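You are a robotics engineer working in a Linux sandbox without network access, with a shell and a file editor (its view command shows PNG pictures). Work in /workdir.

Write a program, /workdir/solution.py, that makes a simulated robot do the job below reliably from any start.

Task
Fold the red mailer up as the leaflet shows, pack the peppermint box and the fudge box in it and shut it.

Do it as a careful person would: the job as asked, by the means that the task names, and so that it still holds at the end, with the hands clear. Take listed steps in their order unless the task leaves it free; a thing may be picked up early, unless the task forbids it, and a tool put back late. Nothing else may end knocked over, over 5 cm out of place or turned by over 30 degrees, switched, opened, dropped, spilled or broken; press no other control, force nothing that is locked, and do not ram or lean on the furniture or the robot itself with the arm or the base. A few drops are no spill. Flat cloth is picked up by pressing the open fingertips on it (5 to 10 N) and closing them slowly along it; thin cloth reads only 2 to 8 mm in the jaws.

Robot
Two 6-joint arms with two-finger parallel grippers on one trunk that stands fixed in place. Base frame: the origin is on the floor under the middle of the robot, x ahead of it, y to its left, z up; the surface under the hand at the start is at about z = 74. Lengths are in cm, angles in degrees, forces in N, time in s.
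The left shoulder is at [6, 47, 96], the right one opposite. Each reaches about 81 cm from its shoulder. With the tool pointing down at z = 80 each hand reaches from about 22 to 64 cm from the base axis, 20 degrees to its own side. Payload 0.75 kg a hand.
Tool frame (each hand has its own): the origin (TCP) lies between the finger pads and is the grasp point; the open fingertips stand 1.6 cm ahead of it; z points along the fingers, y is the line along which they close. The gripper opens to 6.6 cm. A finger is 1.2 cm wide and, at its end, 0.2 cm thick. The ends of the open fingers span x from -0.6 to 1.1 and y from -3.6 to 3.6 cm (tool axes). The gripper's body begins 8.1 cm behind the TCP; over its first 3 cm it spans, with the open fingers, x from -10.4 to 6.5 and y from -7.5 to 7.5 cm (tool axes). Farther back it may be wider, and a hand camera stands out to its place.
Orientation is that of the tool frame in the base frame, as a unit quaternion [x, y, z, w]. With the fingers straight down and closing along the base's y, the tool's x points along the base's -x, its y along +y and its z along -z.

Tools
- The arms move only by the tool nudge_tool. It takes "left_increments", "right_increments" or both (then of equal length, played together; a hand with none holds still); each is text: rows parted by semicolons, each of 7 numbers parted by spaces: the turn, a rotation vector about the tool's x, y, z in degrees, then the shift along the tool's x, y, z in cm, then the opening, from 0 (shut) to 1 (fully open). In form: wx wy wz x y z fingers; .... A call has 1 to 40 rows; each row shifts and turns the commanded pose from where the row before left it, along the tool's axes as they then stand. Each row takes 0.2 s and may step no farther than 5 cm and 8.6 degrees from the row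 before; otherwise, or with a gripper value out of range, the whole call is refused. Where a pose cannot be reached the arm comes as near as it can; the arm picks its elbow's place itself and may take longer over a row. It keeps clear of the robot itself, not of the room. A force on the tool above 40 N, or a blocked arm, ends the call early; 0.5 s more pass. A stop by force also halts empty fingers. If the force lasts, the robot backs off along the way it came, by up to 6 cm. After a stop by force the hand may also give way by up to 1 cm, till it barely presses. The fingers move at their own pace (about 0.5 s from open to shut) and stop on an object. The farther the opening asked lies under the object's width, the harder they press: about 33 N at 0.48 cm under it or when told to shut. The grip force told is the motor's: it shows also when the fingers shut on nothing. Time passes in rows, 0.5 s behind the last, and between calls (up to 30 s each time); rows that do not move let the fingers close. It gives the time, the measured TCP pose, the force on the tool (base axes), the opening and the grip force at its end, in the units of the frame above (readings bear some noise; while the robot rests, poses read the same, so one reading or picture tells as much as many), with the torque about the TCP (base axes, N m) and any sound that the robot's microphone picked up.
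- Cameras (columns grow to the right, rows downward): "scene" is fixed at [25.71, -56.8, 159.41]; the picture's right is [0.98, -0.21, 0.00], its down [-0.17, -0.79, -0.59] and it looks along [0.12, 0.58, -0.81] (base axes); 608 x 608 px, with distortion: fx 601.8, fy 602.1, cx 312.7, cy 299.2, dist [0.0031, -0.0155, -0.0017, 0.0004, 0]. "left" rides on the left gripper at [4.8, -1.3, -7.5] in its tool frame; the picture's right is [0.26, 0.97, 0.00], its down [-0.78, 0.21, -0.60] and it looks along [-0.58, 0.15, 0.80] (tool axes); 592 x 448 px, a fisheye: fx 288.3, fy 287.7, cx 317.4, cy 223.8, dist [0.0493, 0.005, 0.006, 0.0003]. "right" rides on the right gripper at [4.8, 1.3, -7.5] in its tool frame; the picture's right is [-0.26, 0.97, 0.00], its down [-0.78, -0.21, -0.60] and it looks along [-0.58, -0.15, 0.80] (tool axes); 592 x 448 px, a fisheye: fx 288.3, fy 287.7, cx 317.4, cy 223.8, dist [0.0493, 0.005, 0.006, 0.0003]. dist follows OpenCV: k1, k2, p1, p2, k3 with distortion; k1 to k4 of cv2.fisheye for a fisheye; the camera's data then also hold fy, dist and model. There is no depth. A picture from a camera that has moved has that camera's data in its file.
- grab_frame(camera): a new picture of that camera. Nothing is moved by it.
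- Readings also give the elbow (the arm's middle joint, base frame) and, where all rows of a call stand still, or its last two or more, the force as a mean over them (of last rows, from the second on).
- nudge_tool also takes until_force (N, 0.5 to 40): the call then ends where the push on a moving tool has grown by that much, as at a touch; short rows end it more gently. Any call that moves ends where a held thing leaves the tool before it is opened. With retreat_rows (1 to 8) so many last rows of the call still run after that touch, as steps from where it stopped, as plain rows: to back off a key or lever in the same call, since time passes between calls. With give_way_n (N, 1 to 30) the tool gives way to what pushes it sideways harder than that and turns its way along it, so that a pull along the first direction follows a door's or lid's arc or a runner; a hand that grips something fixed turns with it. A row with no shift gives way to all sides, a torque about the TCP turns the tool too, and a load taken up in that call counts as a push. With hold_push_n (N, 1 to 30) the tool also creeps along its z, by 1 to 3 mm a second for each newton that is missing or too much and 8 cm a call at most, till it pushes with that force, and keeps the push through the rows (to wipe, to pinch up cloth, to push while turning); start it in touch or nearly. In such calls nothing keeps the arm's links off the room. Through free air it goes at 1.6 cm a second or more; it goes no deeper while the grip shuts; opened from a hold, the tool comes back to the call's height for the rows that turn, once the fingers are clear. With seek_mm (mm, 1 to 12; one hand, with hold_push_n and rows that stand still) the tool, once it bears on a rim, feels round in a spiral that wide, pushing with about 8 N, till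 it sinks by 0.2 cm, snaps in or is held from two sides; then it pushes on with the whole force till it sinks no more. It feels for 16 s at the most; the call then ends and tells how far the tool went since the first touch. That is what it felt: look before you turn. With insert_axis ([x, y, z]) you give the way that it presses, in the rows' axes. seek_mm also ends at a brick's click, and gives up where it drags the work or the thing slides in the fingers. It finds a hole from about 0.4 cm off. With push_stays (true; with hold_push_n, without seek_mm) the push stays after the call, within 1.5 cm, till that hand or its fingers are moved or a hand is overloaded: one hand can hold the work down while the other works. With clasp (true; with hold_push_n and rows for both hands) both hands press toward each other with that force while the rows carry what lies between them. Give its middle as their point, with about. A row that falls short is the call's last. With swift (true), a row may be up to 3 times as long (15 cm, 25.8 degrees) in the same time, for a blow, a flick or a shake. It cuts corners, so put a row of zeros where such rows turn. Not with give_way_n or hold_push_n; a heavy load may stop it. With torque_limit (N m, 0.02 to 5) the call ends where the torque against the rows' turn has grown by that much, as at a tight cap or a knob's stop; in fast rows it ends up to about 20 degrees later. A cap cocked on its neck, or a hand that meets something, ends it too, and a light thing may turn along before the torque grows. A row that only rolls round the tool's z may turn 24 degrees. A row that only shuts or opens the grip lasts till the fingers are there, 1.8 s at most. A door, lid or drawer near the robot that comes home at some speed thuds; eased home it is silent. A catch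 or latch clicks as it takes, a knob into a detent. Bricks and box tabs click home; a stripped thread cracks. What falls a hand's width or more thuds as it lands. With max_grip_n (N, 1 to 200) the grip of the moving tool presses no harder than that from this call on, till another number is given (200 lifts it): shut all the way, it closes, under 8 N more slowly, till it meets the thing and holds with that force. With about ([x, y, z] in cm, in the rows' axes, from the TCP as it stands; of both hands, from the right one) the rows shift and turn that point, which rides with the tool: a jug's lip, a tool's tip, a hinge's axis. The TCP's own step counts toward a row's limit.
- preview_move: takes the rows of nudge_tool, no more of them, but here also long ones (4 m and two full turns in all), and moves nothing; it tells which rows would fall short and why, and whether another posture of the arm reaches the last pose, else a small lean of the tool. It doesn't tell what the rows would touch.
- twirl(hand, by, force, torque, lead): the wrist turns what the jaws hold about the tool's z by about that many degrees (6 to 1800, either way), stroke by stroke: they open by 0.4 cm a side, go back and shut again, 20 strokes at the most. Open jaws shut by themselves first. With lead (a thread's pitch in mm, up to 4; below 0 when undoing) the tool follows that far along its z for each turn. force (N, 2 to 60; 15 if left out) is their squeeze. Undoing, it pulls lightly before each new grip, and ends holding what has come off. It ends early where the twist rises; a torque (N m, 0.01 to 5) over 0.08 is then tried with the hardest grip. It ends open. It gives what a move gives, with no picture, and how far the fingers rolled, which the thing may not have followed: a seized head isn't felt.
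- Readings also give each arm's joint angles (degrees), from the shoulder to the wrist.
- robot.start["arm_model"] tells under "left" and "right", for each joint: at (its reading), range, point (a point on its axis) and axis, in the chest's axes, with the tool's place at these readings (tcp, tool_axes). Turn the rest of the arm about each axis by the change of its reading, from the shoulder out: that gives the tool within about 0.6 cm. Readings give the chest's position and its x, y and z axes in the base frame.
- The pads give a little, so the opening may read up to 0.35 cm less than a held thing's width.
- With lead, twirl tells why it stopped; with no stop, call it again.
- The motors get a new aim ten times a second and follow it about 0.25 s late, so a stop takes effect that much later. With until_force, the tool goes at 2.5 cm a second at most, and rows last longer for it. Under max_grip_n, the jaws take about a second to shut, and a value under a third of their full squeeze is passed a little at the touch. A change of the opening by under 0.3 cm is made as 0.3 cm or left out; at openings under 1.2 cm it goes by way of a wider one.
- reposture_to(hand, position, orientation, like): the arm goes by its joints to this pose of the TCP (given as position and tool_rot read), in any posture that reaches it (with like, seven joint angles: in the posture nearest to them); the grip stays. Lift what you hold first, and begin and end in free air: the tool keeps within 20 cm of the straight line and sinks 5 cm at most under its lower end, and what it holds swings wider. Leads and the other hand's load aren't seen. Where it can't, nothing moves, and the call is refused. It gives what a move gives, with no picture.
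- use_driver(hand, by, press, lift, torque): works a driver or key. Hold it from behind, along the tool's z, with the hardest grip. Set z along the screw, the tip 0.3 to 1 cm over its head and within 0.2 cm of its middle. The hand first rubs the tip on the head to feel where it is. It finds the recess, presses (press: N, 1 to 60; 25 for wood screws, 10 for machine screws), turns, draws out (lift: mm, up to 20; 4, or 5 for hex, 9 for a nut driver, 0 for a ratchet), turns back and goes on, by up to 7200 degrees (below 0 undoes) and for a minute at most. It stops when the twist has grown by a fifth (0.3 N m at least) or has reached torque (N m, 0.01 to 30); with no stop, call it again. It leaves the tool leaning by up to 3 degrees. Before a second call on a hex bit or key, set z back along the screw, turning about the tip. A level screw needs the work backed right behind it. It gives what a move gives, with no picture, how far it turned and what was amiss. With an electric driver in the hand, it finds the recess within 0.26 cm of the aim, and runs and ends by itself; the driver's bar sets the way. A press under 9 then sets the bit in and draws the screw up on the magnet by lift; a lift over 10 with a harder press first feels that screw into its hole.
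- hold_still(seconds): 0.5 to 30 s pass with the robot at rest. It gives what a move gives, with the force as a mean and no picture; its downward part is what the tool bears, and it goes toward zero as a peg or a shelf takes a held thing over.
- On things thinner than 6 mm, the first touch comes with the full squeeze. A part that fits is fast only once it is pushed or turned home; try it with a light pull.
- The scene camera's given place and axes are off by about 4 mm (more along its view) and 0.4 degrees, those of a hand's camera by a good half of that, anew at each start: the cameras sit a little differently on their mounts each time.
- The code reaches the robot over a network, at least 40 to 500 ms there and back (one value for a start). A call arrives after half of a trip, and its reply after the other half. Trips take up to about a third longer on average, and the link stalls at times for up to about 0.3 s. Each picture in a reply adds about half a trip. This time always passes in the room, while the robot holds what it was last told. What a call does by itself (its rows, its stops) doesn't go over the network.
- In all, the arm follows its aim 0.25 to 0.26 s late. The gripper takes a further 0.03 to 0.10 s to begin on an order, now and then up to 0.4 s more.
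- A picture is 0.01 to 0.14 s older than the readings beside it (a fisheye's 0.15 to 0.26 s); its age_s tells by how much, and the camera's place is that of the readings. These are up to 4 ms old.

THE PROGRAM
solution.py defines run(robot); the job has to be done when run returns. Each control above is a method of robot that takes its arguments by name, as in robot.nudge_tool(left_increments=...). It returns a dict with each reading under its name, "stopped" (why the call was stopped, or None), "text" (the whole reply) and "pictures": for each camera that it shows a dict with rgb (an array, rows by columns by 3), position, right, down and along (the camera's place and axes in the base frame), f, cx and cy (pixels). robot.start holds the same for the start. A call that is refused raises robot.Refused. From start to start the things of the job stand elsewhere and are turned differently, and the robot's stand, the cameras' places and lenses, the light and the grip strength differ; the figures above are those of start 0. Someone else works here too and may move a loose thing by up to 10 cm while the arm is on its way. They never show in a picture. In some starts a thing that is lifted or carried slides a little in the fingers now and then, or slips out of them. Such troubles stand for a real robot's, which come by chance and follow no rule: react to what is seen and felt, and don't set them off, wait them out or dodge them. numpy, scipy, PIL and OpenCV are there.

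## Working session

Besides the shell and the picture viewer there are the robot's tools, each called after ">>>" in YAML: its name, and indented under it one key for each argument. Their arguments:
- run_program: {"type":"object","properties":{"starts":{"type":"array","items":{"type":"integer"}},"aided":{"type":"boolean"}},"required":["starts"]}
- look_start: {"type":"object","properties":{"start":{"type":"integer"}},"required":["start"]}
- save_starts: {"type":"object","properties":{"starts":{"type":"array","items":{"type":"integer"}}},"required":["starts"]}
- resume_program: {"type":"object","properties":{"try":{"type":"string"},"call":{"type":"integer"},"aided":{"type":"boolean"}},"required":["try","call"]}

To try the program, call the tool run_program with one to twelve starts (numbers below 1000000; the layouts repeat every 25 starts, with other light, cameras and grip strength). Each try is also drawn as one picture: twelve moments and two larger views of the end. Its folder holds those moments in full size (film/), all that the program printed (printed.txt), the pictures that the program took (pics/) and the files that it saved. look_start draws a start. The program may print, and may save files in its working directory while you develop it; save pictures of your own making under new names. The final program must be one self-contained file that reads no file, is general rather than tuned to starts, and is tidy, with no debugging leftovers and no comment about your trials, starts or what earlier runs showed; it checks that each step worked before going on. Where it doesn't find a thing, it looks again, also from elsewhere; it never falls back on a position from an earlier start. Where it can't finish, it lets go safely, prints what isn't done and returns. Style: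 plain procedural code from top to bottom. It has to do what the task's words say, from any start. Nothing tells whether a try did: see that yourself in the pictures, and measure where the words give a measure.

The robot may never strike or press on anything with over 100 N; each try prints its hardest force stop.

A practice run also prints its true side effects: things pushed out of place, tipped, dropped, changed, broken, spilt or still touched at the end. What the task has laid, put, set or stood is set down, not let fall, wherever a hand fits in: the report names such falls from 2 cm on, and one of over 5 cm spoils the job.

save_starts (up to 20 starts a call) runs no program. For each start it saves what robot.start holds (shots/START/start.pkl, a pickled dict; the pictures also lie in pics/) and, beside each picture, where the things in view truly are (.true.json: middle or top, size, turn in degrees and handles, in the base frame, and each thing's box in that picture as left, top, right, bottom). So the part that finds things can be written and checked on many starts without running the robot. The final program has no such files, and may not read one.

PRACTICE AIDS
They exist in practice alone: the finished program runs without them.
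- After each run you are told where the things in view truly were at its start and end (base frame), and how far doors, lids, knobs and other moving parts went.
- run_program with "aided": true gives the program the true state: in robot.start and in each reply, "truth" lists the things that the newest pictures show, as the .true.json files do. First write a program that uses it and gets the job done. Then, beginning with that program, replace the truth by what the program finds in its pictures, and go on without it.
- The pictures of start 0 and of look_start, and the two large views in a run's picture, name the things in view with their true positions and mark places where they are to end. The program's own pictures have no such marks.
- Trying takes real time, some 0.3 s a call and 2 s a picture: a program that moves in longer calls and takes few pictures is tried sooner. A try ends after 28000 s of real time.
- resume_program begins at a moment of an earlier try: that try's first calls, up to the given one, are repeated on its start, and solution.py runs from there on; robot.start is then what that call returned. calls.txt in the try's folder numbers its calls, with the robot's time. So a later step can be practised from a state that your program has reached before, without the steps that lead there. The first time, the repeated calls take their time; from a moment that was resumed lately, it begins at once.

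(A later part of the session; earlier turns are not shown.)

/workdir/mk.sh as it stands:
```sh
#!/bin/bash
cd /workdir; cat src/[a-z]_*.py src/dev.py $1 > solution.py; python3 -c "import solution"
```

```bash
cd /workdir; ls runs/075_start106 runs/075_start106/film; ls runs/075_start106/pics | tr '\n' ' '; head -c 1500 runs/075_start106/calls.txt; echo; for s in 104 106 109 100; do wc -l runs/075_start$s/calls.txt; done
```

```text
runs/075_start106:
calls.txt
film
film.png
pics
printed.txt
solution.py

runs/075_start106/film:
00_0s.png
01_38s.png
02_70s.png
03_119s.png
04_178s.png
05_265s.png
06_383s.png
07_572s.png
08_752s.png
09_926s.png
10_1086s.png
11_1216s.png
000_left.json 000_left.png 000_right.json 000_right.png 000_scene.json 000_scene.png 003_left.json 003_left.png 004_right.json 004_right.png 009_left.json 009_left.png 010_right.json 010_right.png 013_left.json 013_left.png 015_right.json 015_right.png 019_left.json 019_left.png 020_right.json 020_right.png 024_left.json 024_left.png 025_right.json 025_right.png 029_left.json 029_left.png 030_right.json 030_right.png 034_left.json 034_left.png 035_right.json 035_right.png 037_scene.json 037_scene.png 041_scene.json 041_scene.png 042_left.json 042_left.png 043_right.json 043_right.png 046_scene.json 046_scene.png 047_left.json 047_left.png 048_right.json 048_right.png 052_right.json 052_right.png 072_left.json 072_left.png 073_right.json 073_right.png 086_left.json 086_left.png 087_right.json 087_right.png 099_left.json 099_left.png 100_right.json 100_right.png 130_left.json 130_left.png 131_right.json 131_right.png 160_left.json 160_left.png 161_right.json 161_right.png 184_left.json 184_left.png 213_right.json 213_right.png 224_left.json 224_left.png 237_left.json 237_left.png 247_right.json 247_right.png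 249_right.json 249_right.png 252_right.json 252_right.png 254_right.json 254_right.png 267_right.json 267_right.png 269_right.json 269_right.png 292_right.json 292_right.png 294_right.json 294_right.png 317_right.json 317_right.png 319_right.json 319_right.png 346_right.json 346_right.png 348_right.json 348_right.png 374_right.json 374_right.png 376_right.json 376_right.png 402_right.json 402_right.png 404_right.json 404_right.png 428_right.json 428_right.png 431_right.json 431_right.png 455_right.json 455_right.png 457_right.json 457_right.png 479_right.json 479_right.png 481_right.json 481_right.png 1 2.5 s nudge_tool
2 4.0 s hold_still
3 4.5 s grab_frame
4 5.3 s grab_frame
5 9.1 s nudge_tool
6 10.7 s hold_still
7 11.2 s grab_frame
8 11.9 s grab_frame
9 14.0 s nudge_tool
10 15.5 s hold_still
11 16.1 s grab_frame
12 16.9 s grab_frame
13 22.7 s nudge_tool
14 24.1 s hold_still
15 24.7 s grab_frame
16 25.6 s grab_frame
17 28.4 s nudge_tool
18 30.0 s hold_still
19 30.5 s grab_frame
20 31.4 s grab_frame
21 37.8 s nudge_tool
22 39.3 s hold_still
23 39.9 s grab_frame
24 40.7 s grab_frame
25 45.4 s nudge_tool
26 47.0 s hold_still
27 47.5 s grab_frame
28 48.2 s grab_frame
29 50.1 s hold_still
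30 50.6 s grab_frame
31 58.0 s nudge_tool
32 59.6 s hold_still
33 60.1 s grab_frame
34 60.9 s grab_frame
35 61.7 s grab_frame
36 63.2 s nudge_tool
37 64.8 s hold_still
38 65.3 s grab_frame
39 66.2 s grab_frame
40 67.0 s grab_frame
41 70.5 s nudge_tool
42 72.0 s hold_still
43 72.5 s grab_frame
44 74.6 s nudge_tool
45 75.8 s nudge_tool
46 77.1 s nudge_tool
47 79.3 s nudge_tool
48 81.3 s nudge_tool
49 83.1 s nudge_tool
50 86.8 s nudge_tool
51 88.0 s nudge_tool
52 90.4 s nudge_tool
53 91.8 s nudge_tool
54 98.5 s nudge_tool
55 102.2 s nudge_tool
56 103.7 s hold_still
57 104.3 s grab_frame
58 105.1 s grab_frame
59 108.1 s nudge_tool
60 109.8 s nudge_tool
61 112.0 s nudge_tool
62 115.0 s nudge_tool
63 119.0 s nudge_tool
64 120.8 s nudge_tool
65 122.2 s nudge_tool
66 124.7 s nudge_tool
67 126.3 s hold_still
68 126.8 s grab_frame
69 127.5 s grab_frame
70 131.2 s nudge_tool
71 132.8 s nudge_tool
72 135
467 runs/075_start104/calls.txt
452 runs/075_start106/calls.txt
469 runs/075_start109/calls.txt
463 runs/075_start100/calls.txt
```

```bash
cd /workdir && python3 - <<'E'
from PIL import Image
import glob,os
rows=[]
for s in (104,106,109,100):
    fs=sorted(glob.glob(f'runs/075_start{s}/pics/*_right.png'))
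    ls=sorted(glob.glob(f'runs/075_start{s}/pics/*_left.png'))
    # the last left picture before the side wall
    names=[os.path.basename(f)[:3] for f in fs]
    print(s,names[8:30],[os.path.basename(f)[:3] for f in ls][8:22])
E
sed -n '195,300p' runs/075_start106/calls.txt | awk '{printf "%s:%s:%s ", $1,$2,substr($4,1,1)}'
```

```text
104 ['040', '063', '066', '085', '099', '112', '143', '173', '224', '257', '259', '262', '265', '278', '280', '305', '307', '331', '333', '357', '383', '385'] ['039', '043', '062', '084', '098', '111', '142', '172', '195', '235', '248', '338', '350']
106 ['043', '048', '052', '073', '087', '100', '131', '161', '213', '247', '249', '252', '254', '267', '269', '292', '294', '317', '319', '346', '348', '374'] ['042', '047', '072', '086', '099', '130', '160', '184', '224', '237']
109 ['041', '062', '066', '085', '098', '129', '159', '210', '242', '244', '247', '250', '264', '266', '293', '295', '322', '324', '350', '352', '378', '380'] ['040', '045', '061', '084', '097', '128', '158', '181', '221', '233']
100 ['042', '047', '050', '070', '084', '118', '148', '201', '234', '236', '239', '241', '254', '256', '280', '295', '387', '404', '419', '426', '481', '500'] ['041', '046', '069', '083', '117', '147', '171', '211', '224', '306', '318', '331', '354', '369']
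195:579.1:h 196:579.6:g 197:582.8:n 198:584.0:n 199:585.8:n 200:594.2:n 201:595.7:n 202:598.6:n 203:600.6:n 204:602.2:h 205:602.8:g 206:605.0:h 207:605.6:g 208:609.9:n 209:611.4:h 210:612.0:g 211:614.1:h 212:614.6:g 213:620.5:n 214:621.9:n 215:623.1:n 216:626.4:n 217:627.9:n 218:636.1:n 219:640.2:h 220:646.1:n 221:648.0:n 222:652.4:n 223:653.9:h 224:654.5:g 225:656.8:h 226:657.3:g 227:666.4:n 228:667.5:n 229:676.0:n 230:678.9:n 231:680.7:n 232:682.6:n 233:683.8:n 234:685.6:n 235:686.9:n 236:688.3:n 237:690.3:h 238:692.8:n 239:694.3:h 240:697.2:n 241:698.8:h 242:700.0:n 243:701.8:n 244:704.6:n 245:712.3:n 246:713.9:h 247:714.4:g 248:716.5:h 249:717.3:g 250:719.3:n 251:727.9:n 252:729.2:n 253:733.5:n 254:740.2:n 255:741.8:n 256:743.5:n 257:745.2:n 258:746.9:n 259:748.2:n 260:749.6:n 261:751.7:h 262:753.5:n 263:755.0:h 264:757.5:n 265:759.0:h 266:760.3:n 267:761.7:n 268:764.7:n 269:772.5:n 270:774.0:h 271:774.6:g 272:776.7:h 273:777.2:g 274:786.6:n 275:787.9:n 276:792.1:n 277:798.7:n 278:800.3:n 279:802.0:n 280:803.3:n 281:804.5:n 282:805.8:n 283:807.2:n 284:809.2:h 285:811.2:n 286:812.8:h 287:814.2:n 288:815.8:h 289:817.0:n 290:818.5:h 291:819.7:n 292:821.2:h 293:822.5:n 294:824.2:n 295:827.0:n 296:835.1:n 297:836.7:h 298:837.2:g 299:839.3:h 300:839.9:g 
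```

```bash
cd /workdir && python3 - <<'E'
from PIL import Image, ImageDraw
sel={104:['257','262','278','305'],106:['247','252','267','292'],109:['242','247','264','293'],100:['234','239','254','280']}
W,H=444,336
im=Image.new('RGB',(W*4,H*4))
for r,(s,ns) in enumerate(sel.items()):
    for c,n in enumerate(ns):
        t=Image.open(f'runs/075_start{s}/pics/{n}_right.png').convert('RGB').resize((W,H)); ImageDraw.Draw(t).text((4,4),f'{s} {n}',fill=(255,255,0)); im.paste(t,(c*W,r*H))
im.save('/tmp/a.png')
E
```

```text
(no output)
```

View /tmp/a.png

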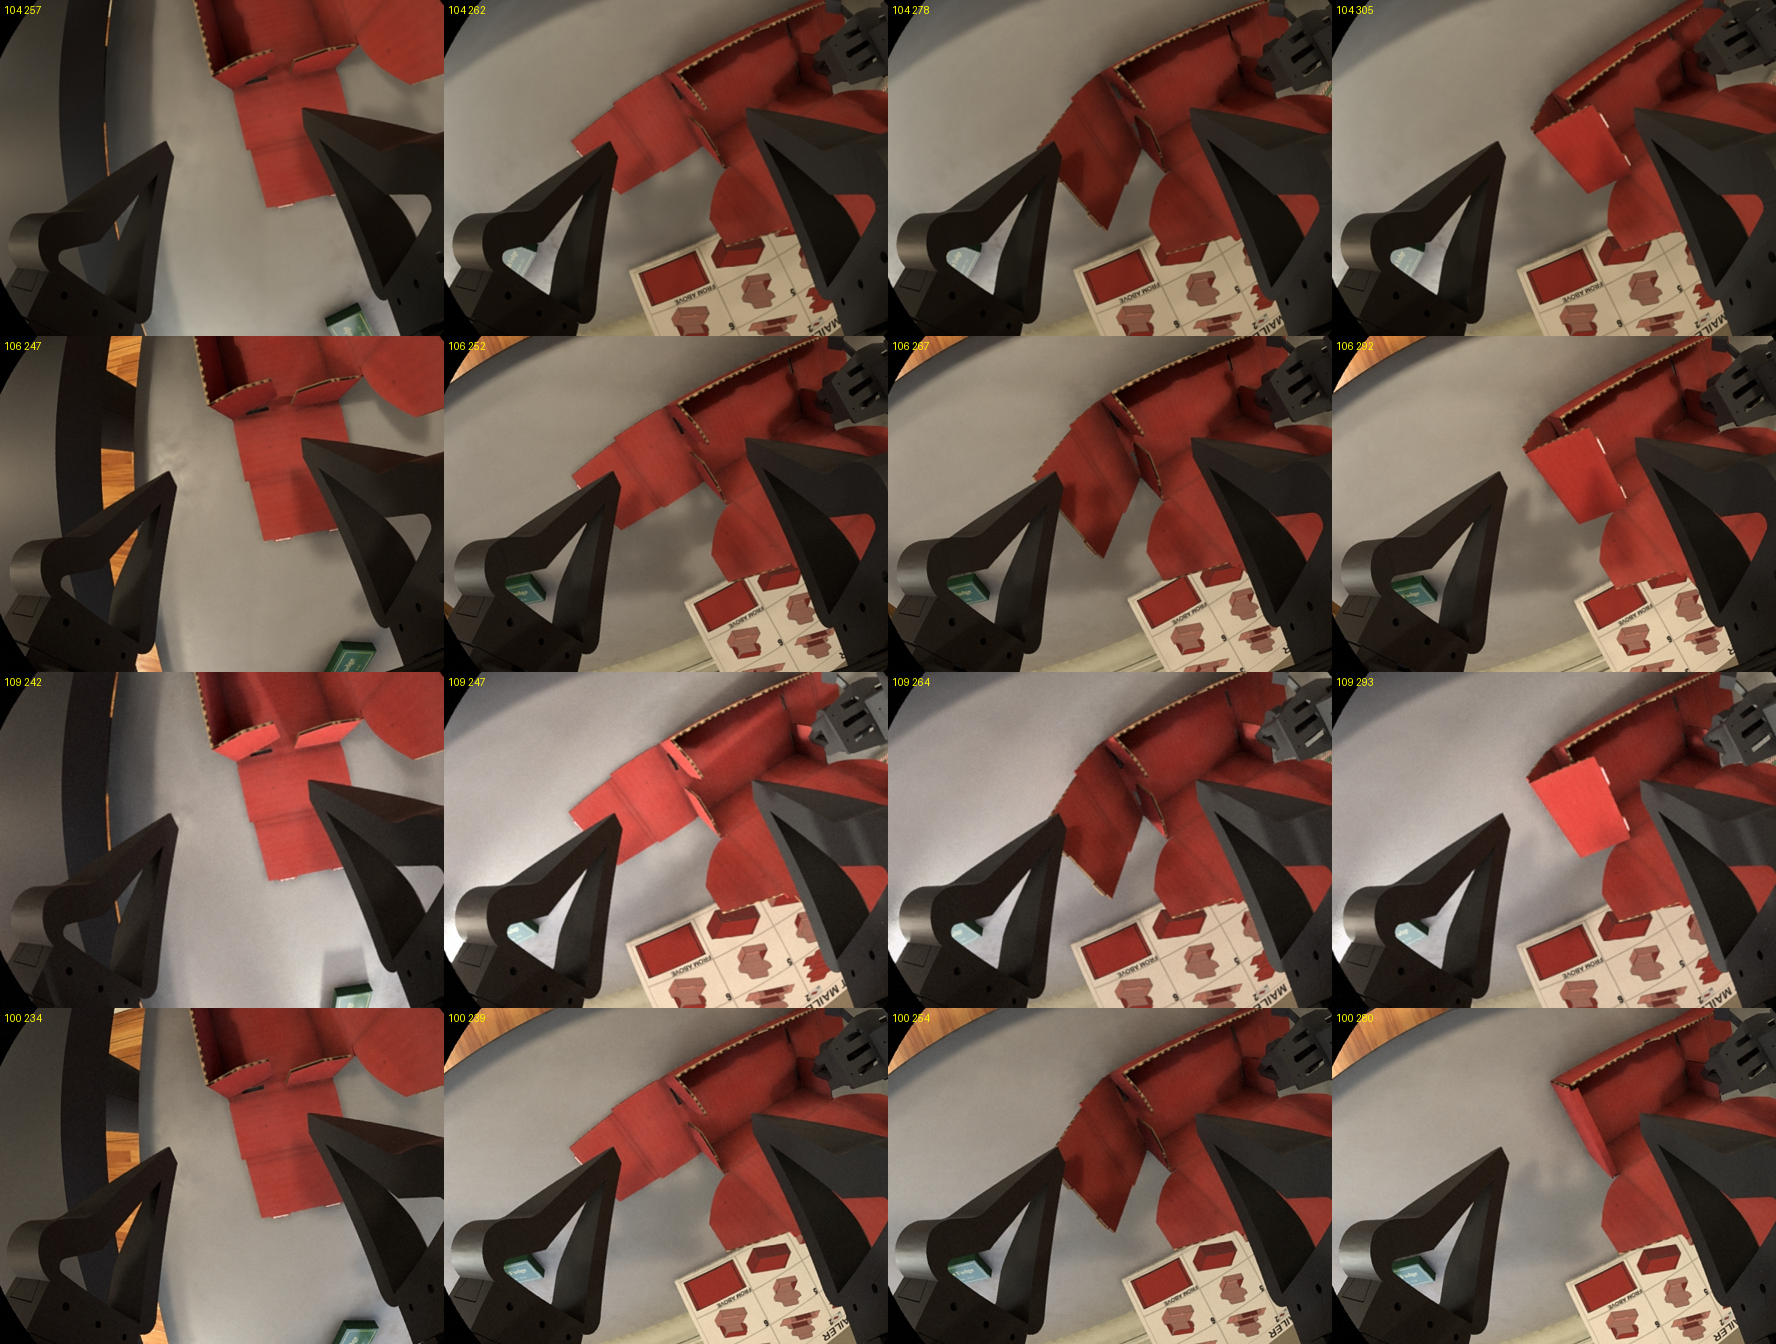

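```bash
cd /workdir && cat > exp_s1.py <<'E'
STOP='side1'
_fold_side=fold_side
E
./mk.sh exp_s1.py; tail -3 solution.py
```

```text
    if odd: note('ODD',S['robot'].n,odd)
STOP='side1'
_fold_side=fold_side
```

>>> run_program:
  starts: [104,106,109]
  aided: true

```text
start 104: the program ran to its end; ended at 732 s after 368 calls; force stops 2, the hardest at 40 N; side effects: post box left back ear is still touched; picture: runs/076_start104/film.png
truly, at the start (base frame, cm): red mailer middle [31.0, -7.3, 74.1], turned -60.0 degrees; peppermint box middle [33.6, 28.5, 74.8], turned 134.0 degrees; red mailer inside top [31.3, -7.1, 74.3], turned -60.0 degrees; fudge box middle [25.6, -47.7, 74.9], turned -54.0 degrees; red mailer right inner wall middle [41.1, -24.4, 74.1], turned to 0.0 degrees (shut 90.0, open 0.0); red mailer right wall top middle [39.3, -21.5, 74.1], turned to 0.0 degrees (shut 90.0, open 0.0); red mailer right outer wall middle [37.6, -18.5, 74.1], turned to -0.0 degrees (shut 90.0, open 0.0); red mailer right front ear middle [29.6, -22.0, 74.1], turned to -0.0 degrees (shut 90.0, open 0.0); red mailer right back ear middle [44.5, -13.2, 74.1], turned to 0.0 degrees (shut 90.0, open 0.0); red mailer left back ear middle [32.4, 7.5, 74.1], turned to 0.0 degrees (shut 90.0, open 0.0); red mailer left outer wall middle [24.4, 3.9, 74.1], turned to -0.0 degrees (shut 90.0, open 0.0); red mailer left wall top middle [22.6, 6.9, 74.1], turned to 0.0 degrees (shut 90.0, open 0.0); red mailer left inner wall middle [20.9, 9.9, 74.1], turned to 0.0 degrees (shut 90.0, open 0.0); red mailer left lid wing middle [40.5, 11.1, 74.1], turned to 0.0 degrees (shut 90.0, open 0.0); red mailer left front ear middle [17.4, -1.3, 74.1],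 turned to -0.0 degrees (shut 90.0, open 0.0); red mailer back wall middle [38.6, -2.8, 74.1], turned to -0.0 degrees (shut 90.0, open 0.0)
truly, at the end (base frame, cm): red mailer middle [36.5, 0.5, 74.1], turned -78.0 degrees; peppermint box middle [48.9, 41.8, 74.8], turned -59.0 degrees; red mailer inside top [36.9, 0.6, 74.3], turned -78.0 degrees; fudge box middle [48.8, -41.8, 74.9], turned 121.0 degrees; red mailer left back ear middle [37.5, 10.4, 77.2], turned to 90.5 degrees (shut 90.0, open 0.0); red mailer left outer wall middle [33.7, 13.2, 74.2], turned to 0.4 degrees (shut 90.0, open 0.0); red mailer left lid wing middle [39.8, 12.5, 86.0], turned to 0.1 degrees (shut 90.0, open 0.0); red mailer left wall top middle [32.9, 16.6, 74.2], turned to 0.0 degrees (shut 90.0, open 0.0); red mailer left front ear middle [27.9, 10.8, 77.1], turned to -9.6 degrees (shut 90.0, open 0.0); red mailer back wall middle [42.0, 1.7, 77.3], turned to 89.7 degrees (shut 90.0, open 0.0); red mailer left inner wall middle [32.2, 19.9, 74.2], turned to -0.0 degrees (shut 90.0, open 0.0); red mailer lid middle [42.1, 1.7, 85.9], turned to -0.8 degrees (shut 90.0, open 0.0); red mailer front wall middle [30.9, -0.8, 77.3], turned to 88.1 degrees (shut 90.0, open 0.0); red mailer right wall top middle [38.5, -8.8, 80.5], turned to 89.8 degrees (shut 90.0, open 0.0); red mailer right lid wing middle [44.5, -9.0, 86.0], turned to 0.1 degrees (shut 90.0, open 0.0); red mailer right front ear middle [35.4, -9.5, 77.2], turned to 89.6 degrees (shut 90.0, open 0.0)
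truly, parts that move: red mailer right inner wall turns from 90 (shut) to 0 (open) degrees: 0 at the start, 0 to 109.3 on the way, 89.5 at the end; red mailer right wall top turns from 90 (shut) to 0 (open) degrees: 0 at the start, 0 to 94.3 on the way, 89.8 at the end; red mailer right outer wall turns from 90 (shut) to 0 (open) degrees: -0 at the start, -0 to 90.6 on the way, 89.6 at the end; red mailer right front ear turns from 90 (shut) to 0 (open) degrees: -0 at the start, -21.8 to 172 on the way, 89.6 at the end; red mailer right back ear turns from 90 (shut) to 0 (open) degrees: 0 at the start, -0.1 to 172 on the way, 89.5 at the end; red mailer left back ear turns from 90 (shut) to 0 (open) degrees: 0 at the start, -0.1 to 172 on the way, 90.5 at the end; red mailer left outer wall turns from 90 (shut) to 0 (open) degrees: -0 at the start, -0 to 4.2 on the way, 0.4 at the end; red mailer left wall top turns from 90 (shut) to 0 (open) degrees: 0 at the start, 0 to 0 on the way, 0 at the end
Hindered: an arm was blocked.
Hindered: an arm was blocked.

start 106: the program ran to its end; ended at 846 s after 343 calls; force stops 0; side effects: post box left back ear is still touched; picture: runs/076_start106/film.png
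truly, at the start (base frame, cm): red mailer middle [36.2, 6.0, 74.1], turned -99.0 degrees; peppermint box middle [55.4, 28.0, 74.8], turned 163.0 degrees; red mailer inside top [36.6, 6.0, 74.3], turned -99.0 degrees; fudge box middle [46.2, -30.6, 74.9], turned 29.0 degrees; red mailer right inner wall middle [32.9, -13.6, 74.1], turned to 0.0 degrees (shut 90.0, open 0.0); red mailer left outer wall middle [38.3, 18.9, 74.1], turned to -0.0 degrees (shut 90.0, open 0.0); red mailer right wall top middle [33.5, -10.2, 74.1], turned to 0.0 degrees (shut 90.0, open 0.0); red mailer left wall top middle [38.9, 22.3, 74.1], turned to 0.0 degrees (shut 90.0, open 0.0); red mailer right back ear middle [42.7, -7.2, 74.1], turned to 0.0 degrees (shut 90.0, open 0.0); red mailer right outer wall middle [34.0, -6.8, 74.1], turned to -0.0 degrees (shut 90.0, open 0.0); red mailer left back ear middle [46.7, 16.4, 74.1], turned to 0.0 degrees (shut 90.0, open 0.0); red mailer left inner wall middle [39.5, 25.7, 74.1], turned to 0.0 degrees (shut 90.0, open 0.0); red mailer left front ear middle [29.6, 19.3, 74.1], turned to -0.0 degrees (shut 90.0, open 0.0); red mailer back wall middle [44.9, 4.6, 74.1], turned to -0.0 degrees (shut 90.0, open 0.0); red mailer front wall middle [27.5, 7.5, 74.1], turned to 0.0 degrees (shut 90.0, open 0.0); red mailer right lid wing middle [51.6, -7.7, 74.1], turned to 0.0 degrees (shut 90.0, open 0.0)
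truly, at the end (base frame, cm): red mailer middle [35.3, 2.3, 74.1], turned -78.0 degrees; peppermint box middle [55.4, 28.0, 74.8], turned 163.0 degrees; red mailer inside top [35.7, 2.4, 74.3], turned -78.0 degrees; fudge box middle [48.9, -41.9, 74.9], turned 81.0 degrees; red mailer left back ear middle [36.5, 12.1, 77.2], turned to 92.6 degrees (shut 90.0, open 0.0); red mailer left outer wall middle [32.6, 15.0, 74.2], turned to 0.0 degrees (shut 90.0, open 0.0); red mailer left lid wing middle [38.9, 14.3, 86.0], turned to 0.5 degrees (shut 90.0, open 0.0); red mailer left front ear middle [27.0, 12.8, 77.2], turned to -4.6 degrees (shut 90.0, open 0.0); red mailer left wall top middle [31.9, 18.4, 74.2], turned to -0.0 degrees (shut 90.0, open 0.0); red mailer back wall middle [40.9, 3.5, 77.3], turned to 88.6 degrees (shut 90.0, open 0.0); red mailer left inner wall middle [31.2, 21.8, 74.2], turned to -0.0 degrees (shut 90.0, open 0.0); red mailer lid middle [41.2, 3.5, 85.9], turned to -0.6 degrees (shut 90.0, open 0.0); red mailer front wall middle [29.7, 1.1, 77.3], turned to 88.2 degrees (shut 90.0, open 0.0); red mailer right wall top middle [37.3, -7.0, 80.4], turned to 92.8 degrees (shut 90.0, open 0.0); red mailer right lid wing middle [43.5, -7.2, 86.0], turned to 0.1 degrees (shut 90.0, open 0.0); red mailer right front ear middle [34.1, -7.7, 77.2], turned to 90.0 degrees (shut 90.0, open 0.0)
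truly, parts that move: red mailer right inner wall turns from 90 (shut) to 0 (open) degrees: 0 at the start, 0 to 110.6 on the way, 86.5 at the end; red mailer left outer wall turns from 90 (shut) to 0 (open) degrees: -0 at the start, -0 to 4.2 on the way, 0 at the end; red mailer right wall top turns from 90 (shut) to 0 (open) degrees: 0 at the start, 0 to 94 on the way, 92.8 at the end; red mailer left wall top turns from 90 (shut) to 0 (open) degrees: 0 at the start, 0 to 0 on the way, -0 at the end; red mailer right back ear turns from 90 (shut) to 0 (open) degrees: 0 at the start, -0.1 to 172 on the way, 90 at the end; red mailer right outer wall turns from 90 (shut) to 0 (open) degrees: -0 at the start, -0 to 90.6 on the way, 89.6 at the end; red mailer left back ear turns from 90 (shut) to 0 (open) degrees: 0 at the start, 0 to 172 on the way, 92.6 at the end; red mailer left inner wall turns from 90 (shut) to 0 (open) degrees: 0 at the start, 0 to 0 on the way, -0 at the end

start 109: the program ran to its end; ended at 710 s after 345 calls; force stops 0; side effects: post box left back ear is still touched; picture: runs/076_start109/film.png
truly, at the start (base frame, cm): red mailer middle [31.9, 6.9, 74.1], turned -83.0 degrees; peppermint box middle [38.8, 36.2, 74.8], turned 104.0 degrees; red mailer inside top [32.3, 6.9, 74.3], turned -83.0 degrees; fudge box middle [29.4, -35.4, 74.9], turned -71.0 degrees; red mailer right wall top middle [33.9, -9.5, 74.1], turned to 0.0 degrees (shut 90.0, open 0.0); red mailer right outer wall middle [33.5, -6.1, 74.1], turned to -0.0 degrees (shut 90.0, open 0.0); red mailer right inner wall middle [34.3, -12.9, 74.1], turned to 0.0 degrees (shut 90.0, open 0.0); red mailer right back ear middle [41.9,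 -4.0, 74.1], turned to 0.0 degrees (shut 90.0, open 0.0); red mailer right front ear middle [24.7, -6.1, 74.1], turned to -0.0 degrees (shut 90.0, open 0.0); red mailer left wall top middle [30.0, 23.2, 74.1], turned to 0.0 degrees (shut 90.0, open 0.0); red mailer left inner wall middle [29.6, 26.6, 74.1], turned to 0.0 degrees (shut 90.0, open 0.0); red mailer left outer wall middle [30.4, 19.8, 74.1], turned to -0.0 degrees (shut 90.0, open 0.0); red mailer left back ear middle [39.1, 19.8, 74.1], turned to 0.0 degrees (shut 90.0, open 0.0); red mailer right lid wing middle [50.6, -2.0, 74.1], turned to 0.0 degrees (shut 90.0, open 0.0); red mailer back wall middle [40.7, 7.9, 74.1], turned to -0.0 degrees (shut 90.0, open 0.0); red mailer left front ear middle [21.9, 17.8, 74.1], turned to -0.0 degrees (shut 90.0, open 0.0)
truly, at the end (base frame, cm): red mailer middle [35.6, 3.3, 74.1], turned -76.0 degrees; peppermint box middle [48.5, 42.5, 74.8], turned -83.0 degrees; red mailer inside top [36.0, 3.4, 74.3], turned -76.0 degrees; fudge box middle [49.5, -41.2, 74.9], turned -84.0 degrees; red mailer left back ear middle [36.4, 13.3, 77.2], turned to 89.8 degrees (shut 90.0, open 0.0); red mailer left outer wall middle [32.4, 15.9, 74.2], turned to 0.5 degrees (shut 90.0, open 0.0); red mailer left lid wing middle [38.6, 15.4, 86.0], turned to 0.7 degrees (shut 90.0, open 0.0); red mailer left front ear middle [27.1, 13.4, 77.2], turned to -1.0 degrees (shut 90.0, open 0.0); red mailer left wall top middle [31.6, 19.2, 74.2], turned to 1.1 degrees (shut 90.0, open 0.0); red mailer back wall middle [41.2, 4.7, 77.3], turned to 89.2 degrees (shut 90.0, open 0.0); red mailer left inner wall middle [30.7, 22.6, 74.3], turned to 0.2 degrees (shut 90.0, open 0.0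); red mailer lid middle [41.3, 4.7, 85.9], turned to -0.5 degrees (shut 90.0, open 0.0); red mailer front wall middle [30.1, 1.8, 77.3], turned to 88.1 degrees (shut 90.0, open 0.0); red mailer right wall top middle [38.0, -6.0, 80.5], turned to 90.2 degrees (shut 90.0, open 0.0); red mailer right lid wing middle [44.1, -6.0, 86.0], turned to 0.1 degrees (shut 90.0, open 0.0); red mailer right front ear middle [34.9, -6.8, 77.2], turned to 89.5 degrees (shut 90.0, open 0.0)
truly, parts that move: red mailer right wall top turns from 90 (shut) to 0 (open) degrees: 0 at the start, 0 to 91.1 on the way, 90.2 at the end; red mailer right outer wall turns from 90 (shut) to 0 (open) degrees: -0 at the start, -0 to 90.5 on the way, 89.5 at the end; red mailer right inner wall turns from 90 (shut) to 0 (open) degrees: 0 at the start, 0 to 110.7 on the way, 89.1 at the end; red mailer right back ear turns from 90 (shut) to 0 (open) degrees: 0 at the start, -0.1 to 172 on the way, 89.5 at the end; red mailer right front ear turns from 90 (shut) to 0 (open) degrees: -0 at the start, -12.4 to 172 on the way, 89.5 at the end; red mailer left wall top turns from 90 (shut) to 0 (open) degrees: 0 at the start, 0 to 1.5 on the way, 1.1 at the end; red mailer left inner wall turns from 90 (shut) to 0 (open) degrees: 0 at the start, 0 to 0.3 on the way, 0.2 at the end; red mailer left outer wall turns from 90 (shut) to 0 (open) degrees: -0 at the start, -0 to 2.4 on the way, 0.5 at the end
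```

```bash
cd /workdir && for s in 104 106 109; do echo "## $s"; grep -E '^(RETRY|ODD.*force)' runs/076_start$s/log.txt | cut -c1-100; sed -n '/^tipped/,/^released/p' runs/076_start$s/log.txt | grep -v '^ODD\|^fit\|^back seen\|^seen\|^under\|^pushed' | sed -E 's/ (L|T|lw|rw|lt|li|lo)=[-0-9]+//g' | cut -c1-170; done
```

```text
## 104
ODD 45 {'stops so far': '1, the hardest at 40 N', 'stopped in row 6 (left hand)': 'the force on the 
RETRY grasp an arm was blocked
RETRY grasp
ODD 129 {'stops so far': '2, the hardest at 40 N', 'stopped in row 1 (left hand)': 'the force on the
RETRY lay_ear_over an arm was blocked
RETRY left back ear 0
tipped 45 M(1.5,-0.1,4.4,y-0,t44) B=41 F=1 lbe=100 rbe=90 |l -10.7,1.1,14.6 e0.0,-0.3,-0.3 f8 |r 8.7,-9.6,3.0 e-0.1,-0.1,0.2 f23 w0.19 
pinched M(1.4,-0.1,4.2,y-0,t41) B=39 F=14 rbe=90 |l -4.5,1.5,10.6 e0.5,0.1,-0.2 f17 w0.29 |r 8.8,-9.5,3.0 e-0.0,-0.1,0.2 f17 w0.19 
carried M(0.5,-0.1,0.6,y-1,t5) B=41 F=84 lbe=100 rbe=90 |l -5.1,1.5,4.3 e0.3,0.1,-0.2 f11 w0.26 |r 4.2,-37.3,12.1 e0.0,-0.3,0.4 f12 
carried M(0.7,-0.3,0.1,y0,t0) B=8 F=141 lbe=100 lfe=-7 rbe=90 rfe=-7 |l -2.5,1.2,2.2 e0.4,-0.2,0.4 f25 w0.29 |r 4.3,-37.3,12.2 e0.0,-0.3,0.4 f8 
held M(1.1,-0.9,0.1,y0,t0) B=6 F=146 lbe=99 lfe=-22 rbe=90 rfe=-22 |l -1.9,0.7,2.0 e0.2,-0.3,-0.1 f17 w0.19 |r 4.4,-37.4,12.5 e0.1,-0.4,0.7 f3 
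held M(1.4,-1.4,0.1,y-1,t0) B=11 F=146 lbe=99 lfe=-22 rbe=90 rfe=-22 |l -1.5,0.2,1.9 e0.1,-0.2,-0.0 f17 w0.19 |r 4.4,-37.4,12.6 e0.2,-0.4,0.9 f1 
carried M(-0.1,-0.3,0.4,y0,t1) B=19 F=88 lbe=99 lfe=-10 rbe=90 rfe=-10 |l -5.6,1.2,3.5 e0.1,-0.2,0.2 f18 w0.19 |r -1.8,-33.6,12.6 e0.2,-0.4,0.9 f0 
== front done, call 254, t=526 M(0.1,-1.4,0.1,y0,t0) B=19 F=87 lbe=99 lfe=-10 rbe=90 rfe=-10 |l -5.5,-0.1,3.4 e0.1,-0.3,-0.0 f16 w0.19 |r -1.8,-33.6,12.6 e0.2,-0.4,0.9 f1
swept M(-0.2,-0.1,0.1,y0,t0) B=19 F=87 lbe=99 lfe=-10 rbe=90 rfe=140 |l -5.9,1.1,3.4 e0.1,-0.5,-0.0 f12 w0.19 |r -5.5,-6.8,2.9 e-0.1,-0.3,-0.1 f14 
clamped M(-0.1,-0.1,0.1,y0,t0) B=18 F=87 lbe=99 lfe=-10 rbe=90 rfe=172 |l -5.8,1.1,3.4 e0.2,-0.5,-0.0 f11 w0.19 |r -5.5,-6.7,2.9 e-0.0,-0.2,-0.1 f2 w0.70 
pinched M(-0.2,-0.3,0.2,y-0,t0) B=18 F=89 lbe=90 rbe=90 rfe=172 |l 7.9,9.5,3.8 e-0.1,0.0,-0.5 f24 w0.19 |r -5.4,-6.8,3.0 e-0.0,-0.1,-0.0 f1 w0.67 
back bent M(-0.4,-0.1,0.3,y1,t1) B=78 F=91 lbe=89 lfe=-10 rbe=90 rfe=172 |l 3.3,9.6,4.3 e0.0,0.1,0.0 f7 w0.19 |r -5.5,-6.7,2.9 e-0.1,-0.1,-0.1 f1 w0.67 
pinched M(-0.2,-0.3,0.2,y-0,t0) B=31 F=90 lbe=90 rbe=90 rfe=172 |l 7.2,9.5,4.4 e0.0,0.0,-0.2 f24 w0.19 |r -5.3,-6.8,2.9 e0.0,-0.1,-0.1 f1 w0.67 
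back upright M(-0.3,-0.2,0.2,y1,t0) B=90 F=90 lbe=90 lfe=-10 rbe=90 rfe=172 |l 2.6,9.5,3.9 e-0.1,0.0,0.2 f16 w0.19 |r -5.4,-6.7,2.9 e-0.1,-0.0,-0.1 f1 w0.67 
== back done, call 298, t=615 M(-0.3,-0.1,0.2,y0,t0) B=90 F=84 lbe=89 lfe=-10 rfe=104 |l 2.8,9.6,3.9 e-0.1,0.1,0.2 f12 w0.19 |r -5.0,-15.3,13.2 e-0.1,-0.2,0.2 f12 
rolled M(-0.5,-0.2,0.1,y-1,t0) B=90 lbe=92 lfe=-10 rbe=95 rfe=93 ri=61 ro=90 rt=93 |l 2.7,9.4,3.9 e0.4,-0.4,0.2 f4 w0.19 |r 0.1,-10.1,1.7 e0.1,0.2,0.2 f9 
drawn M(-0.2,-0.1,0.1,y0,t0) B=90 F=85 lbe=92 lfe=-10 rbe=90 rfe=90 ri=101 ro=90 rt=72 |l 2.8,9.5,3.9 e0.4,-0.3,0.2 f5 w0.19 |r 0.3,-9.3,1.2 e0.3,-0.1,-0.0 f14 w1.57 
pinched g9 M(-0.2,-0.2,0.1,y0,t0) B=90 F=85 lbe=92 lfe=-10 rbe=90 rfe=90 ri=109 ro=90 rt=71 |l 2.8,9.5,3.9 e0.4,-0.3,0.2 f5 w0.19 |r 0.2,-9.6,1.2 e0.2,-0.1,0.0 f9 w0.90 
HEARD 337 click, click
stroked 2 M(-0.2,-0.2,0.1,y0,t0) B=90 F=88 lbe=92 lfe=-10 rbe=90 rfe=90 ri=100 ro=90 rt=80 |l 2.8,9.5,3.9 e0.4,-0.3,0.2 f4 w0.19 |r 0.2,-9.6,1.1 e-0.0,-0.0,-0.1 f17 w0.90
released M(-0.1,-0.2,0.1,y0,t0) B=90 lbe=91 lfe=-10 rbe=90 rfe=90 ri=99 ro=90 rt=80 |l 2.8,9.4,3.9 e0.4,-0.3,0.2 f4 w0.19 |r 0.4,-9.9,8.5 e0.1,-0.2,-0.5 f9 
## 106
tipped 45 M(1.5,-0.0,4.5,y1,t44) B=42 F=1 lbe=101 rbe=90 |l -10.8,1.2,14.8 e-0.1,-0.2,-0.1 f5 |r 8.9,-9.5,2.8 e0.1,-0.0,0.1 f23 w0.17 
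pinched M(1.1,0.0,4.1,y1,t40) B=38 F=18 lbe=101 rbe=89 |l -4.7,1.3,10.8 e0.3,-0.1,-0.0 f6 w0.22 |r 8.9,-9.5,2.8 e0.1,0.0,0.0 f20 w0.17 
carried M(-0.1,0.2,0.6,y-1,t4) B=41 F=86 lbe=101 rbe=89 |l -5.2,1.6,4.5 e0.2,0.2,0.0 f7 w0.20 |r 4.0,-35.0,12.0 e0.1,-0.1,0.2 f11 
carried M(0.1,0.1,0.2,y0,t0) B=12 F=141 lbe=101 lfe=-8 rbe=89 rfe=-8 |l -2.6,1.2,2.5 e0.1,-0.2,0.5 f23 w0.25 |r 4.0,-35.1,12.1 e0.2,-0.1,0.4 f8 
held M(0.1,0.1,0.2,y0,t0) B=17 F=143 lbe=101 lfe=-15 rbe=89 rfe=-15 |l -2.4,1.2,2.3 e0.0,0.0,0.0 f3 w0.20 |r 4.0,-35.1,12.4 e0.2,-0.1,0.7 f3 
held M(0.4,-0.1,0.2,y0,t0) B=19 F=142 lbe=101 lfe=-13 rbe=89 rfe=-13 |l -2.2,1.1,2.4 e0.2,-0.1,0.1 f1 w0.20 |r 4.1,-35.1,12.6 e0.3,-0.2,0.8 f2 
carried M(-0.4,0.3,0.2,y0,t0) B=24 F=88 lbe=101 lfe=-5 rbe=89 rfe=-5 |l -5.7,1.4,3.7 e0.1,-0.0,0.0 f20 w0.17 |r -2.0,-31.3,12.6 e0.3,-0.2,0.8 f1 
== front done, call 207, t=540 M(-0.5,0.1,0.1,y1,t0) B=24 F=87 lbe=101 lfe=-5 rbe=89 rfe=-5 |l -5.8,1.1,3.7 e0.0,-0.1,-0.0 f9 w0.17 |r -2.0,-31.3,12.6 e0.3,-0.2,0.9 f1 
swept M(-0.4,0.1,0.1,y2,t0) B=24 F=87 lbe=101 lfe=-5 rbe=89 rfe=141 |l -5.8,0.9,3.7 e0.1,-0.1,-0.0 f8 w0.20 |r -5.1,-6.5,3.2 e0.3,0.0,0.2 f14 
clamped M(-0.3,0.1,0.1,y3,t0) B=24 F=87 lbe=101 lfe=-5 rbe=89 rfe=172 |l -5.7,0.9,3.7 e0.2,-0.1,-0.0 f6 w0.20 |r -5.3,-6.4,3.1 e0.1,0.1,0.1 f5 w0.70 
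pinched M(-0.5,-0.1,0.1,y-0,t0) B=24 F=89 lbe=91 rbe=89 rfe=172 |l 7.6,9.6,4.4 e-0.1,0.1,-0.1 f18 w0.17 |r -5.7,-6.3,3.1 e0.1,0.0,0.1 f2 w0.70 
back bent M(-0.5,-0.1,0.3,y-0,t1) B=83 F=90 lbe=91 lfe=-5 rbe=89 rfe=172 |l 2.9,9.5,4.2 e0.0,0.0,0.2 f5 w0.17 |r -5.7,-6.3,3.1 e0.1,0.0,0.1 f2 w0.70 
pinched M(-0.5,-0.1,0.1,y-0,t0) B=35 F=90 lbe=91 lfe=-5 rbe=89 rfe=172 |l 6.8,9.6,4.6 e-0.1,0.1,-0.2 f11 w0.17 |r -5.7,-6.3,3.1 e0.0,0.0,0.1 f1 w0.70 
back upright M(-0.5,-0.1,0.1,y-0,t0) B=89 F=90 lbe=90 lfe=-5 rbe=89 rfe=172 |l 2.7,9.5,3.8 e0.0,0.1,0.1 f8 w0.17 |r -5.7,-6.3,3.1 e0.0,-0.0,0.1 f1 w0.70 
== back done, call 250, t=648 M(-0.2,-0.1,0.1,y-0,t0) B=90 F=83 lbe=91 lfe=-5 rfe=104 |l 2.9,9.6,3.8 e0.0,0.0,0.1 f6 w0.17 |r -5.0,-15.3,13.0 e-0.4,-0.2,-0.0 f10 
rolled M(-0.4,-0.1,0.1,y-0,t0) B=89 lbe=93 lfe=-5 rbe=93 rfe=91 ri=69 ro=89 rt=87 |l 2.9,9.4,3.8 e0.0,-0.1,0.1 f6 w0.17 |r 0.1,-10.1,1.6 e0.1,0.1,0.1 f16 
drawn M(-0.1,0.0,0.2,y-0,t0) B=89 F=84 lbe=93 lfe=-5 rbe=90 rfe=90 ri=109 ro=90 rt=69 |l 3.0,9.6,3.8 e-0.0,0.0,0.0 f6 w0.17 |r 0.1,-9.2,1.1 e0.1,-0.0,-0.1 f17 
pinched g9 M(-0.1,0.0,0.2,y1,t0) B=89 F=84 lbe=93 lfe=-5 rbe=90 rfe=90 ri=110 ro=90 rt=70 |l 3.0,9.6,3.8 e-0.0,-0.0,0.1 f4 w0.17 |r 0.1,-9.5,1.1 e0.1,0.0,-0.1 f9 w0.87 
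stroked 0 M(-0.3,-0.0,0.2,y1,t0) B=89 F=84 lbe=93 lfe=-5 rbe=90 rfe=90 ri=104 ro=90 rt=76 |l 3.0,9.5,3.8 e-0.1,-0.1,0.1 f1 w0.17 |r -0.1,-9.5,0.7 e-0.2,-0.1,-0.5 f12 w0.8
stroked 0 M(-0.3,-0.0,0.2,y1,t0) B=89 F=84 lbe=93 lfe=-5 rbe=90 rfe=90 ri=102 ro=90 rt=79 |l 3.0,9.5,3.8 e-0.0,-0.1,0.1 f1 w0.17 |r -0.1,-9.5,0.6 e-0.0,-0.0,-0.1 f22 w0.8
stroked 0 M(-0.3,-0.0,0.2,y1,t0) B=89 F=84 lbe=93 lfe=-5 rbe=90 rfe=90 ri=101 ro=90 rt=79 |l 3.0,9.5,3.8 e-0.0,-0.1,0.1 f1 w0.17 |r -0.1,-9.5,0.6 e-0.0,0.0,-0.0 f24 w0.87
released M(-0.0,0.1,0.2,y1,t0) B=89 lbe=93 lfe=-5 rbe=90 rfe=90 ri=102 ro=90 rt=77 |l 3.1,9.7,3.8 e0.1,0.1,0.0 f3 w0.17 |r 0.3,-9.4,8.7 e0.0,0.0,-0.3 f9 
## 109
tipped 50 M(1.8,0.6,5.7,y1,t46) B=35 F=1 lbe=100 rbe=90 |l -10.8,1.4,14.7 e-0.1,-0.0,-0.2 f11 |r 9.2,-9.3,3.7 e0.4,0.2,1.0 f26 w0.19 
pinched M(1.7,0.6,5.4,y2,t44) B=33 F=13 rbe=90 |l -3.7,1.6,11.6 e0.3,0.2,-0.1 f11 w0.27 |r 9.2,-9.2,3.7 e0.4,0.3,0.9 f20 w0.19 
carried M(-0.0,0.6,1.0,y0,t8) B=36 F=82 lbe=100 rbe=90 |l -5.4,1.8,4.5 e0.1,0.4,0.0 f8 w0.22 |r 4.0,-34.6,12.0 e-0.0,-0.1,0.3 f13 
carried M(0.5,0.3,0.2,y1,t0) B=3 F=141 lbe=100 lfe=-7 rbe=90 rfe=-7 |l -2.9,1.3,2.1 e0.1,-0.1,0.3 f27 w0.27 |r 4.0,-34.6,12.1 e-0.1,-0.2,0.4 f9 
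held M(0.5,0.3,0.2,y1,t0) B=10 F=142 lbe=100 lfe=-12 rbe=90 rfe=-12 |l -2.8,1.3,1.9 e0.0,-0.0,-0.0 f3 w0.22 |r 4.1,-34.6,12.4 e0.0,-0.1,0.7 f3 
held M(0.5,0.3,0.1,y1,t0) B=10 F=141 lbe=100 lfe=-10 rbe=90 rfe=-10 |l -2.8,1.3,1.9 e-0.0,0.0,0.0 f3 w0.20 |r 4.1,-34.6,12.6 e0.1,-0.1,0.9 f1 
carried M(-0.4,0.7,0.2,y1,t0) B=14 F=88 lbe=100 lfe=-1 rbe=90 rfe=-1 |l -5.9,1.7,2.9 e-0.1,0.3,-0.3 f20 w0.19 |r -2.0,-30.8,12.7 e0.1,-0.1,0.9 f1 
== front done, call 210, t=469 M(-0.4,0.9,0.1,y1,t0) B=15 F=86 lbe=100 lfe=-1 rbe=90 rfe=-1 |l -6.0,1.7,2.9 e-0.1,0.3,-0.0 f15 w0.19 |r -2.0,-30.8,12.7 e0.1,-0.1,0.9 f1 
swept M(-0.1,0.5,0.2,y3,t0) B=16 F=86 lbe=100 lfe=-1 rbe=90 rfe=137 |l -5.8,1.2,3.0 e0.1,0.5,0.0 f6 w0.19 |r -4.9,-6.4,3.9 e0.5,0.1,0.9 f13 
clamped M(-0.0,0.8,0.2,y4,t0) B=16 F=87 lbe=100 lfe=-1 rbe=90 rfe=172 |l -5.6,1.3,3.0 e0.2,0.5,0.1 f6 w0.20 |r -5.2,-6.2,3.8 e0.2,0.3,0.8 f2 w0.71 
pinched M(-0.2,0.2,0.2,y1,t0) B=16 F=88 lbe=90 rbe=90 rfe=172 |l 8.2,9.5,4.1 e0.0,-0.0,-0.1 f12 w0.19 |r -5.8,-6.4,3.8 e0.2,0.2,0.8 f2 w0.70 
back bent M(-0.3,0.2,0.2,y1,t1) B=75 F=89 lbe=90 lfe=-1 rbe=90 rfe=172 |l 3.5,9.6,4.6 e0.1,0.1,0.2 f6 w0.19 |r -5.8,-6.4,3.8 e0.2,0.2,0.8 f2 w0.70 
pinched M(-0.2,0.2,0.2,y1,t0) B=33 F=89 lbe=90 lfe=-1 rbe=90 rfe=172 |l 7.2,9.3,4.8 e0.2,-0.2,0.1 f2 w0.19 |r -5.7,-6.4,3.8 e0.2,0.2,0.8 f4 w0.70 
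back upright M(-0.2,0.3,0.1,y2,t0) B=88 F=88 lbe=90 lfe=-1 rbe=90 rfe=172 |l 2.7,9.6,4.0 e0.0,0.1,0.4 f10 w0.19 |r -5.7,-6.4,3.8 e0.2,0.2,0.8 f3 w0.70 
== back done, call 254, t=561 M(0.0,0.4,0.1,y1,t0) B=88 F=81 lbe=90 lfe=-1 rfe=104 |l 3.1,9.6,4.0 e0.0,0.1,0.3 f11 w0.19 |r -5.1,-15.2,13.3 e-0.4,-0.1,0.3 f12 w6.36 
rolled M(-0.0,0.3,0.1,y1,t0) B=88 lbe=90 lfe=-1 rbe=95 rfe=93 ri=79 ro=90 rt=75 |l 3.0,9.6,4.0 e0.2,-0.1,0.3 f6 w0.19 |r 0.1,-9.9,1.8 e0.1,0.4,0.3 f15 
drawn M(0.1,0.4,0.1,y2,t0) B=88 F=82 lbe=91 lfe=-1 rbe=90 rfe=90 ri=108 ro=90 rt=69 |l 3.0,9.7,4.0 e0.3,0.1,0.3 f8 w0.20 |r 0.3,-9.3,1.1 e0.3,-0.1,-0.1 f19 
pinched g12 M(0.1,0.4,0.1,y2,t0) B=88 F=82 lbe=90 lfe=-1 rbe=90 rfe=90 ri=111 ro=90 rt=69 |l 3.0,9.7,4.0 e0.3,0.0,0.3 f7 w0.19 |r 0.2,-9.4,0.9 e0.2,0.0,-0.3 f17 w0.87 
stroked 0 M(0.1,0.4,0.1,y2,t0) B=88 F=82 lbe=90 lfe=-1 rbe=90 rfe=90 ri=109 ro=90 rt=71 |l 3.0,9.7,4.0 e0.3,0.0,0.3 f6 w0.19 |r 0.2,-9.5,0.9 e-0.0,-0.0,-0.0 f15 w0.87 
stroked 0 M(0.0,0.4,0.1,y1,t0) B=88 F=83 lbe=90 lfe=-1 rbe=90 rfe=90 ri=107 ro=90 rt=73 |l 3.0,9.6,4.0 e0.3,0.0,0.3 f6 w0.19 |r -0.1,-9.5,0.5 e-0.2,-0.0,-0.4 f16 w0.87 
released M(0.1,0.3,0.1,y2,t0) B=88 lbe=90 lfe=-1 rbe=90 rfe=90 ri=107 ro=90 rt=72 |l 3.0,9.6,4.0 e0.3,0.0,0.3 f7 w0.19 |r 0.2,-9.7,8.2 e-0.1,-0.2,-0.8 f8 
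```

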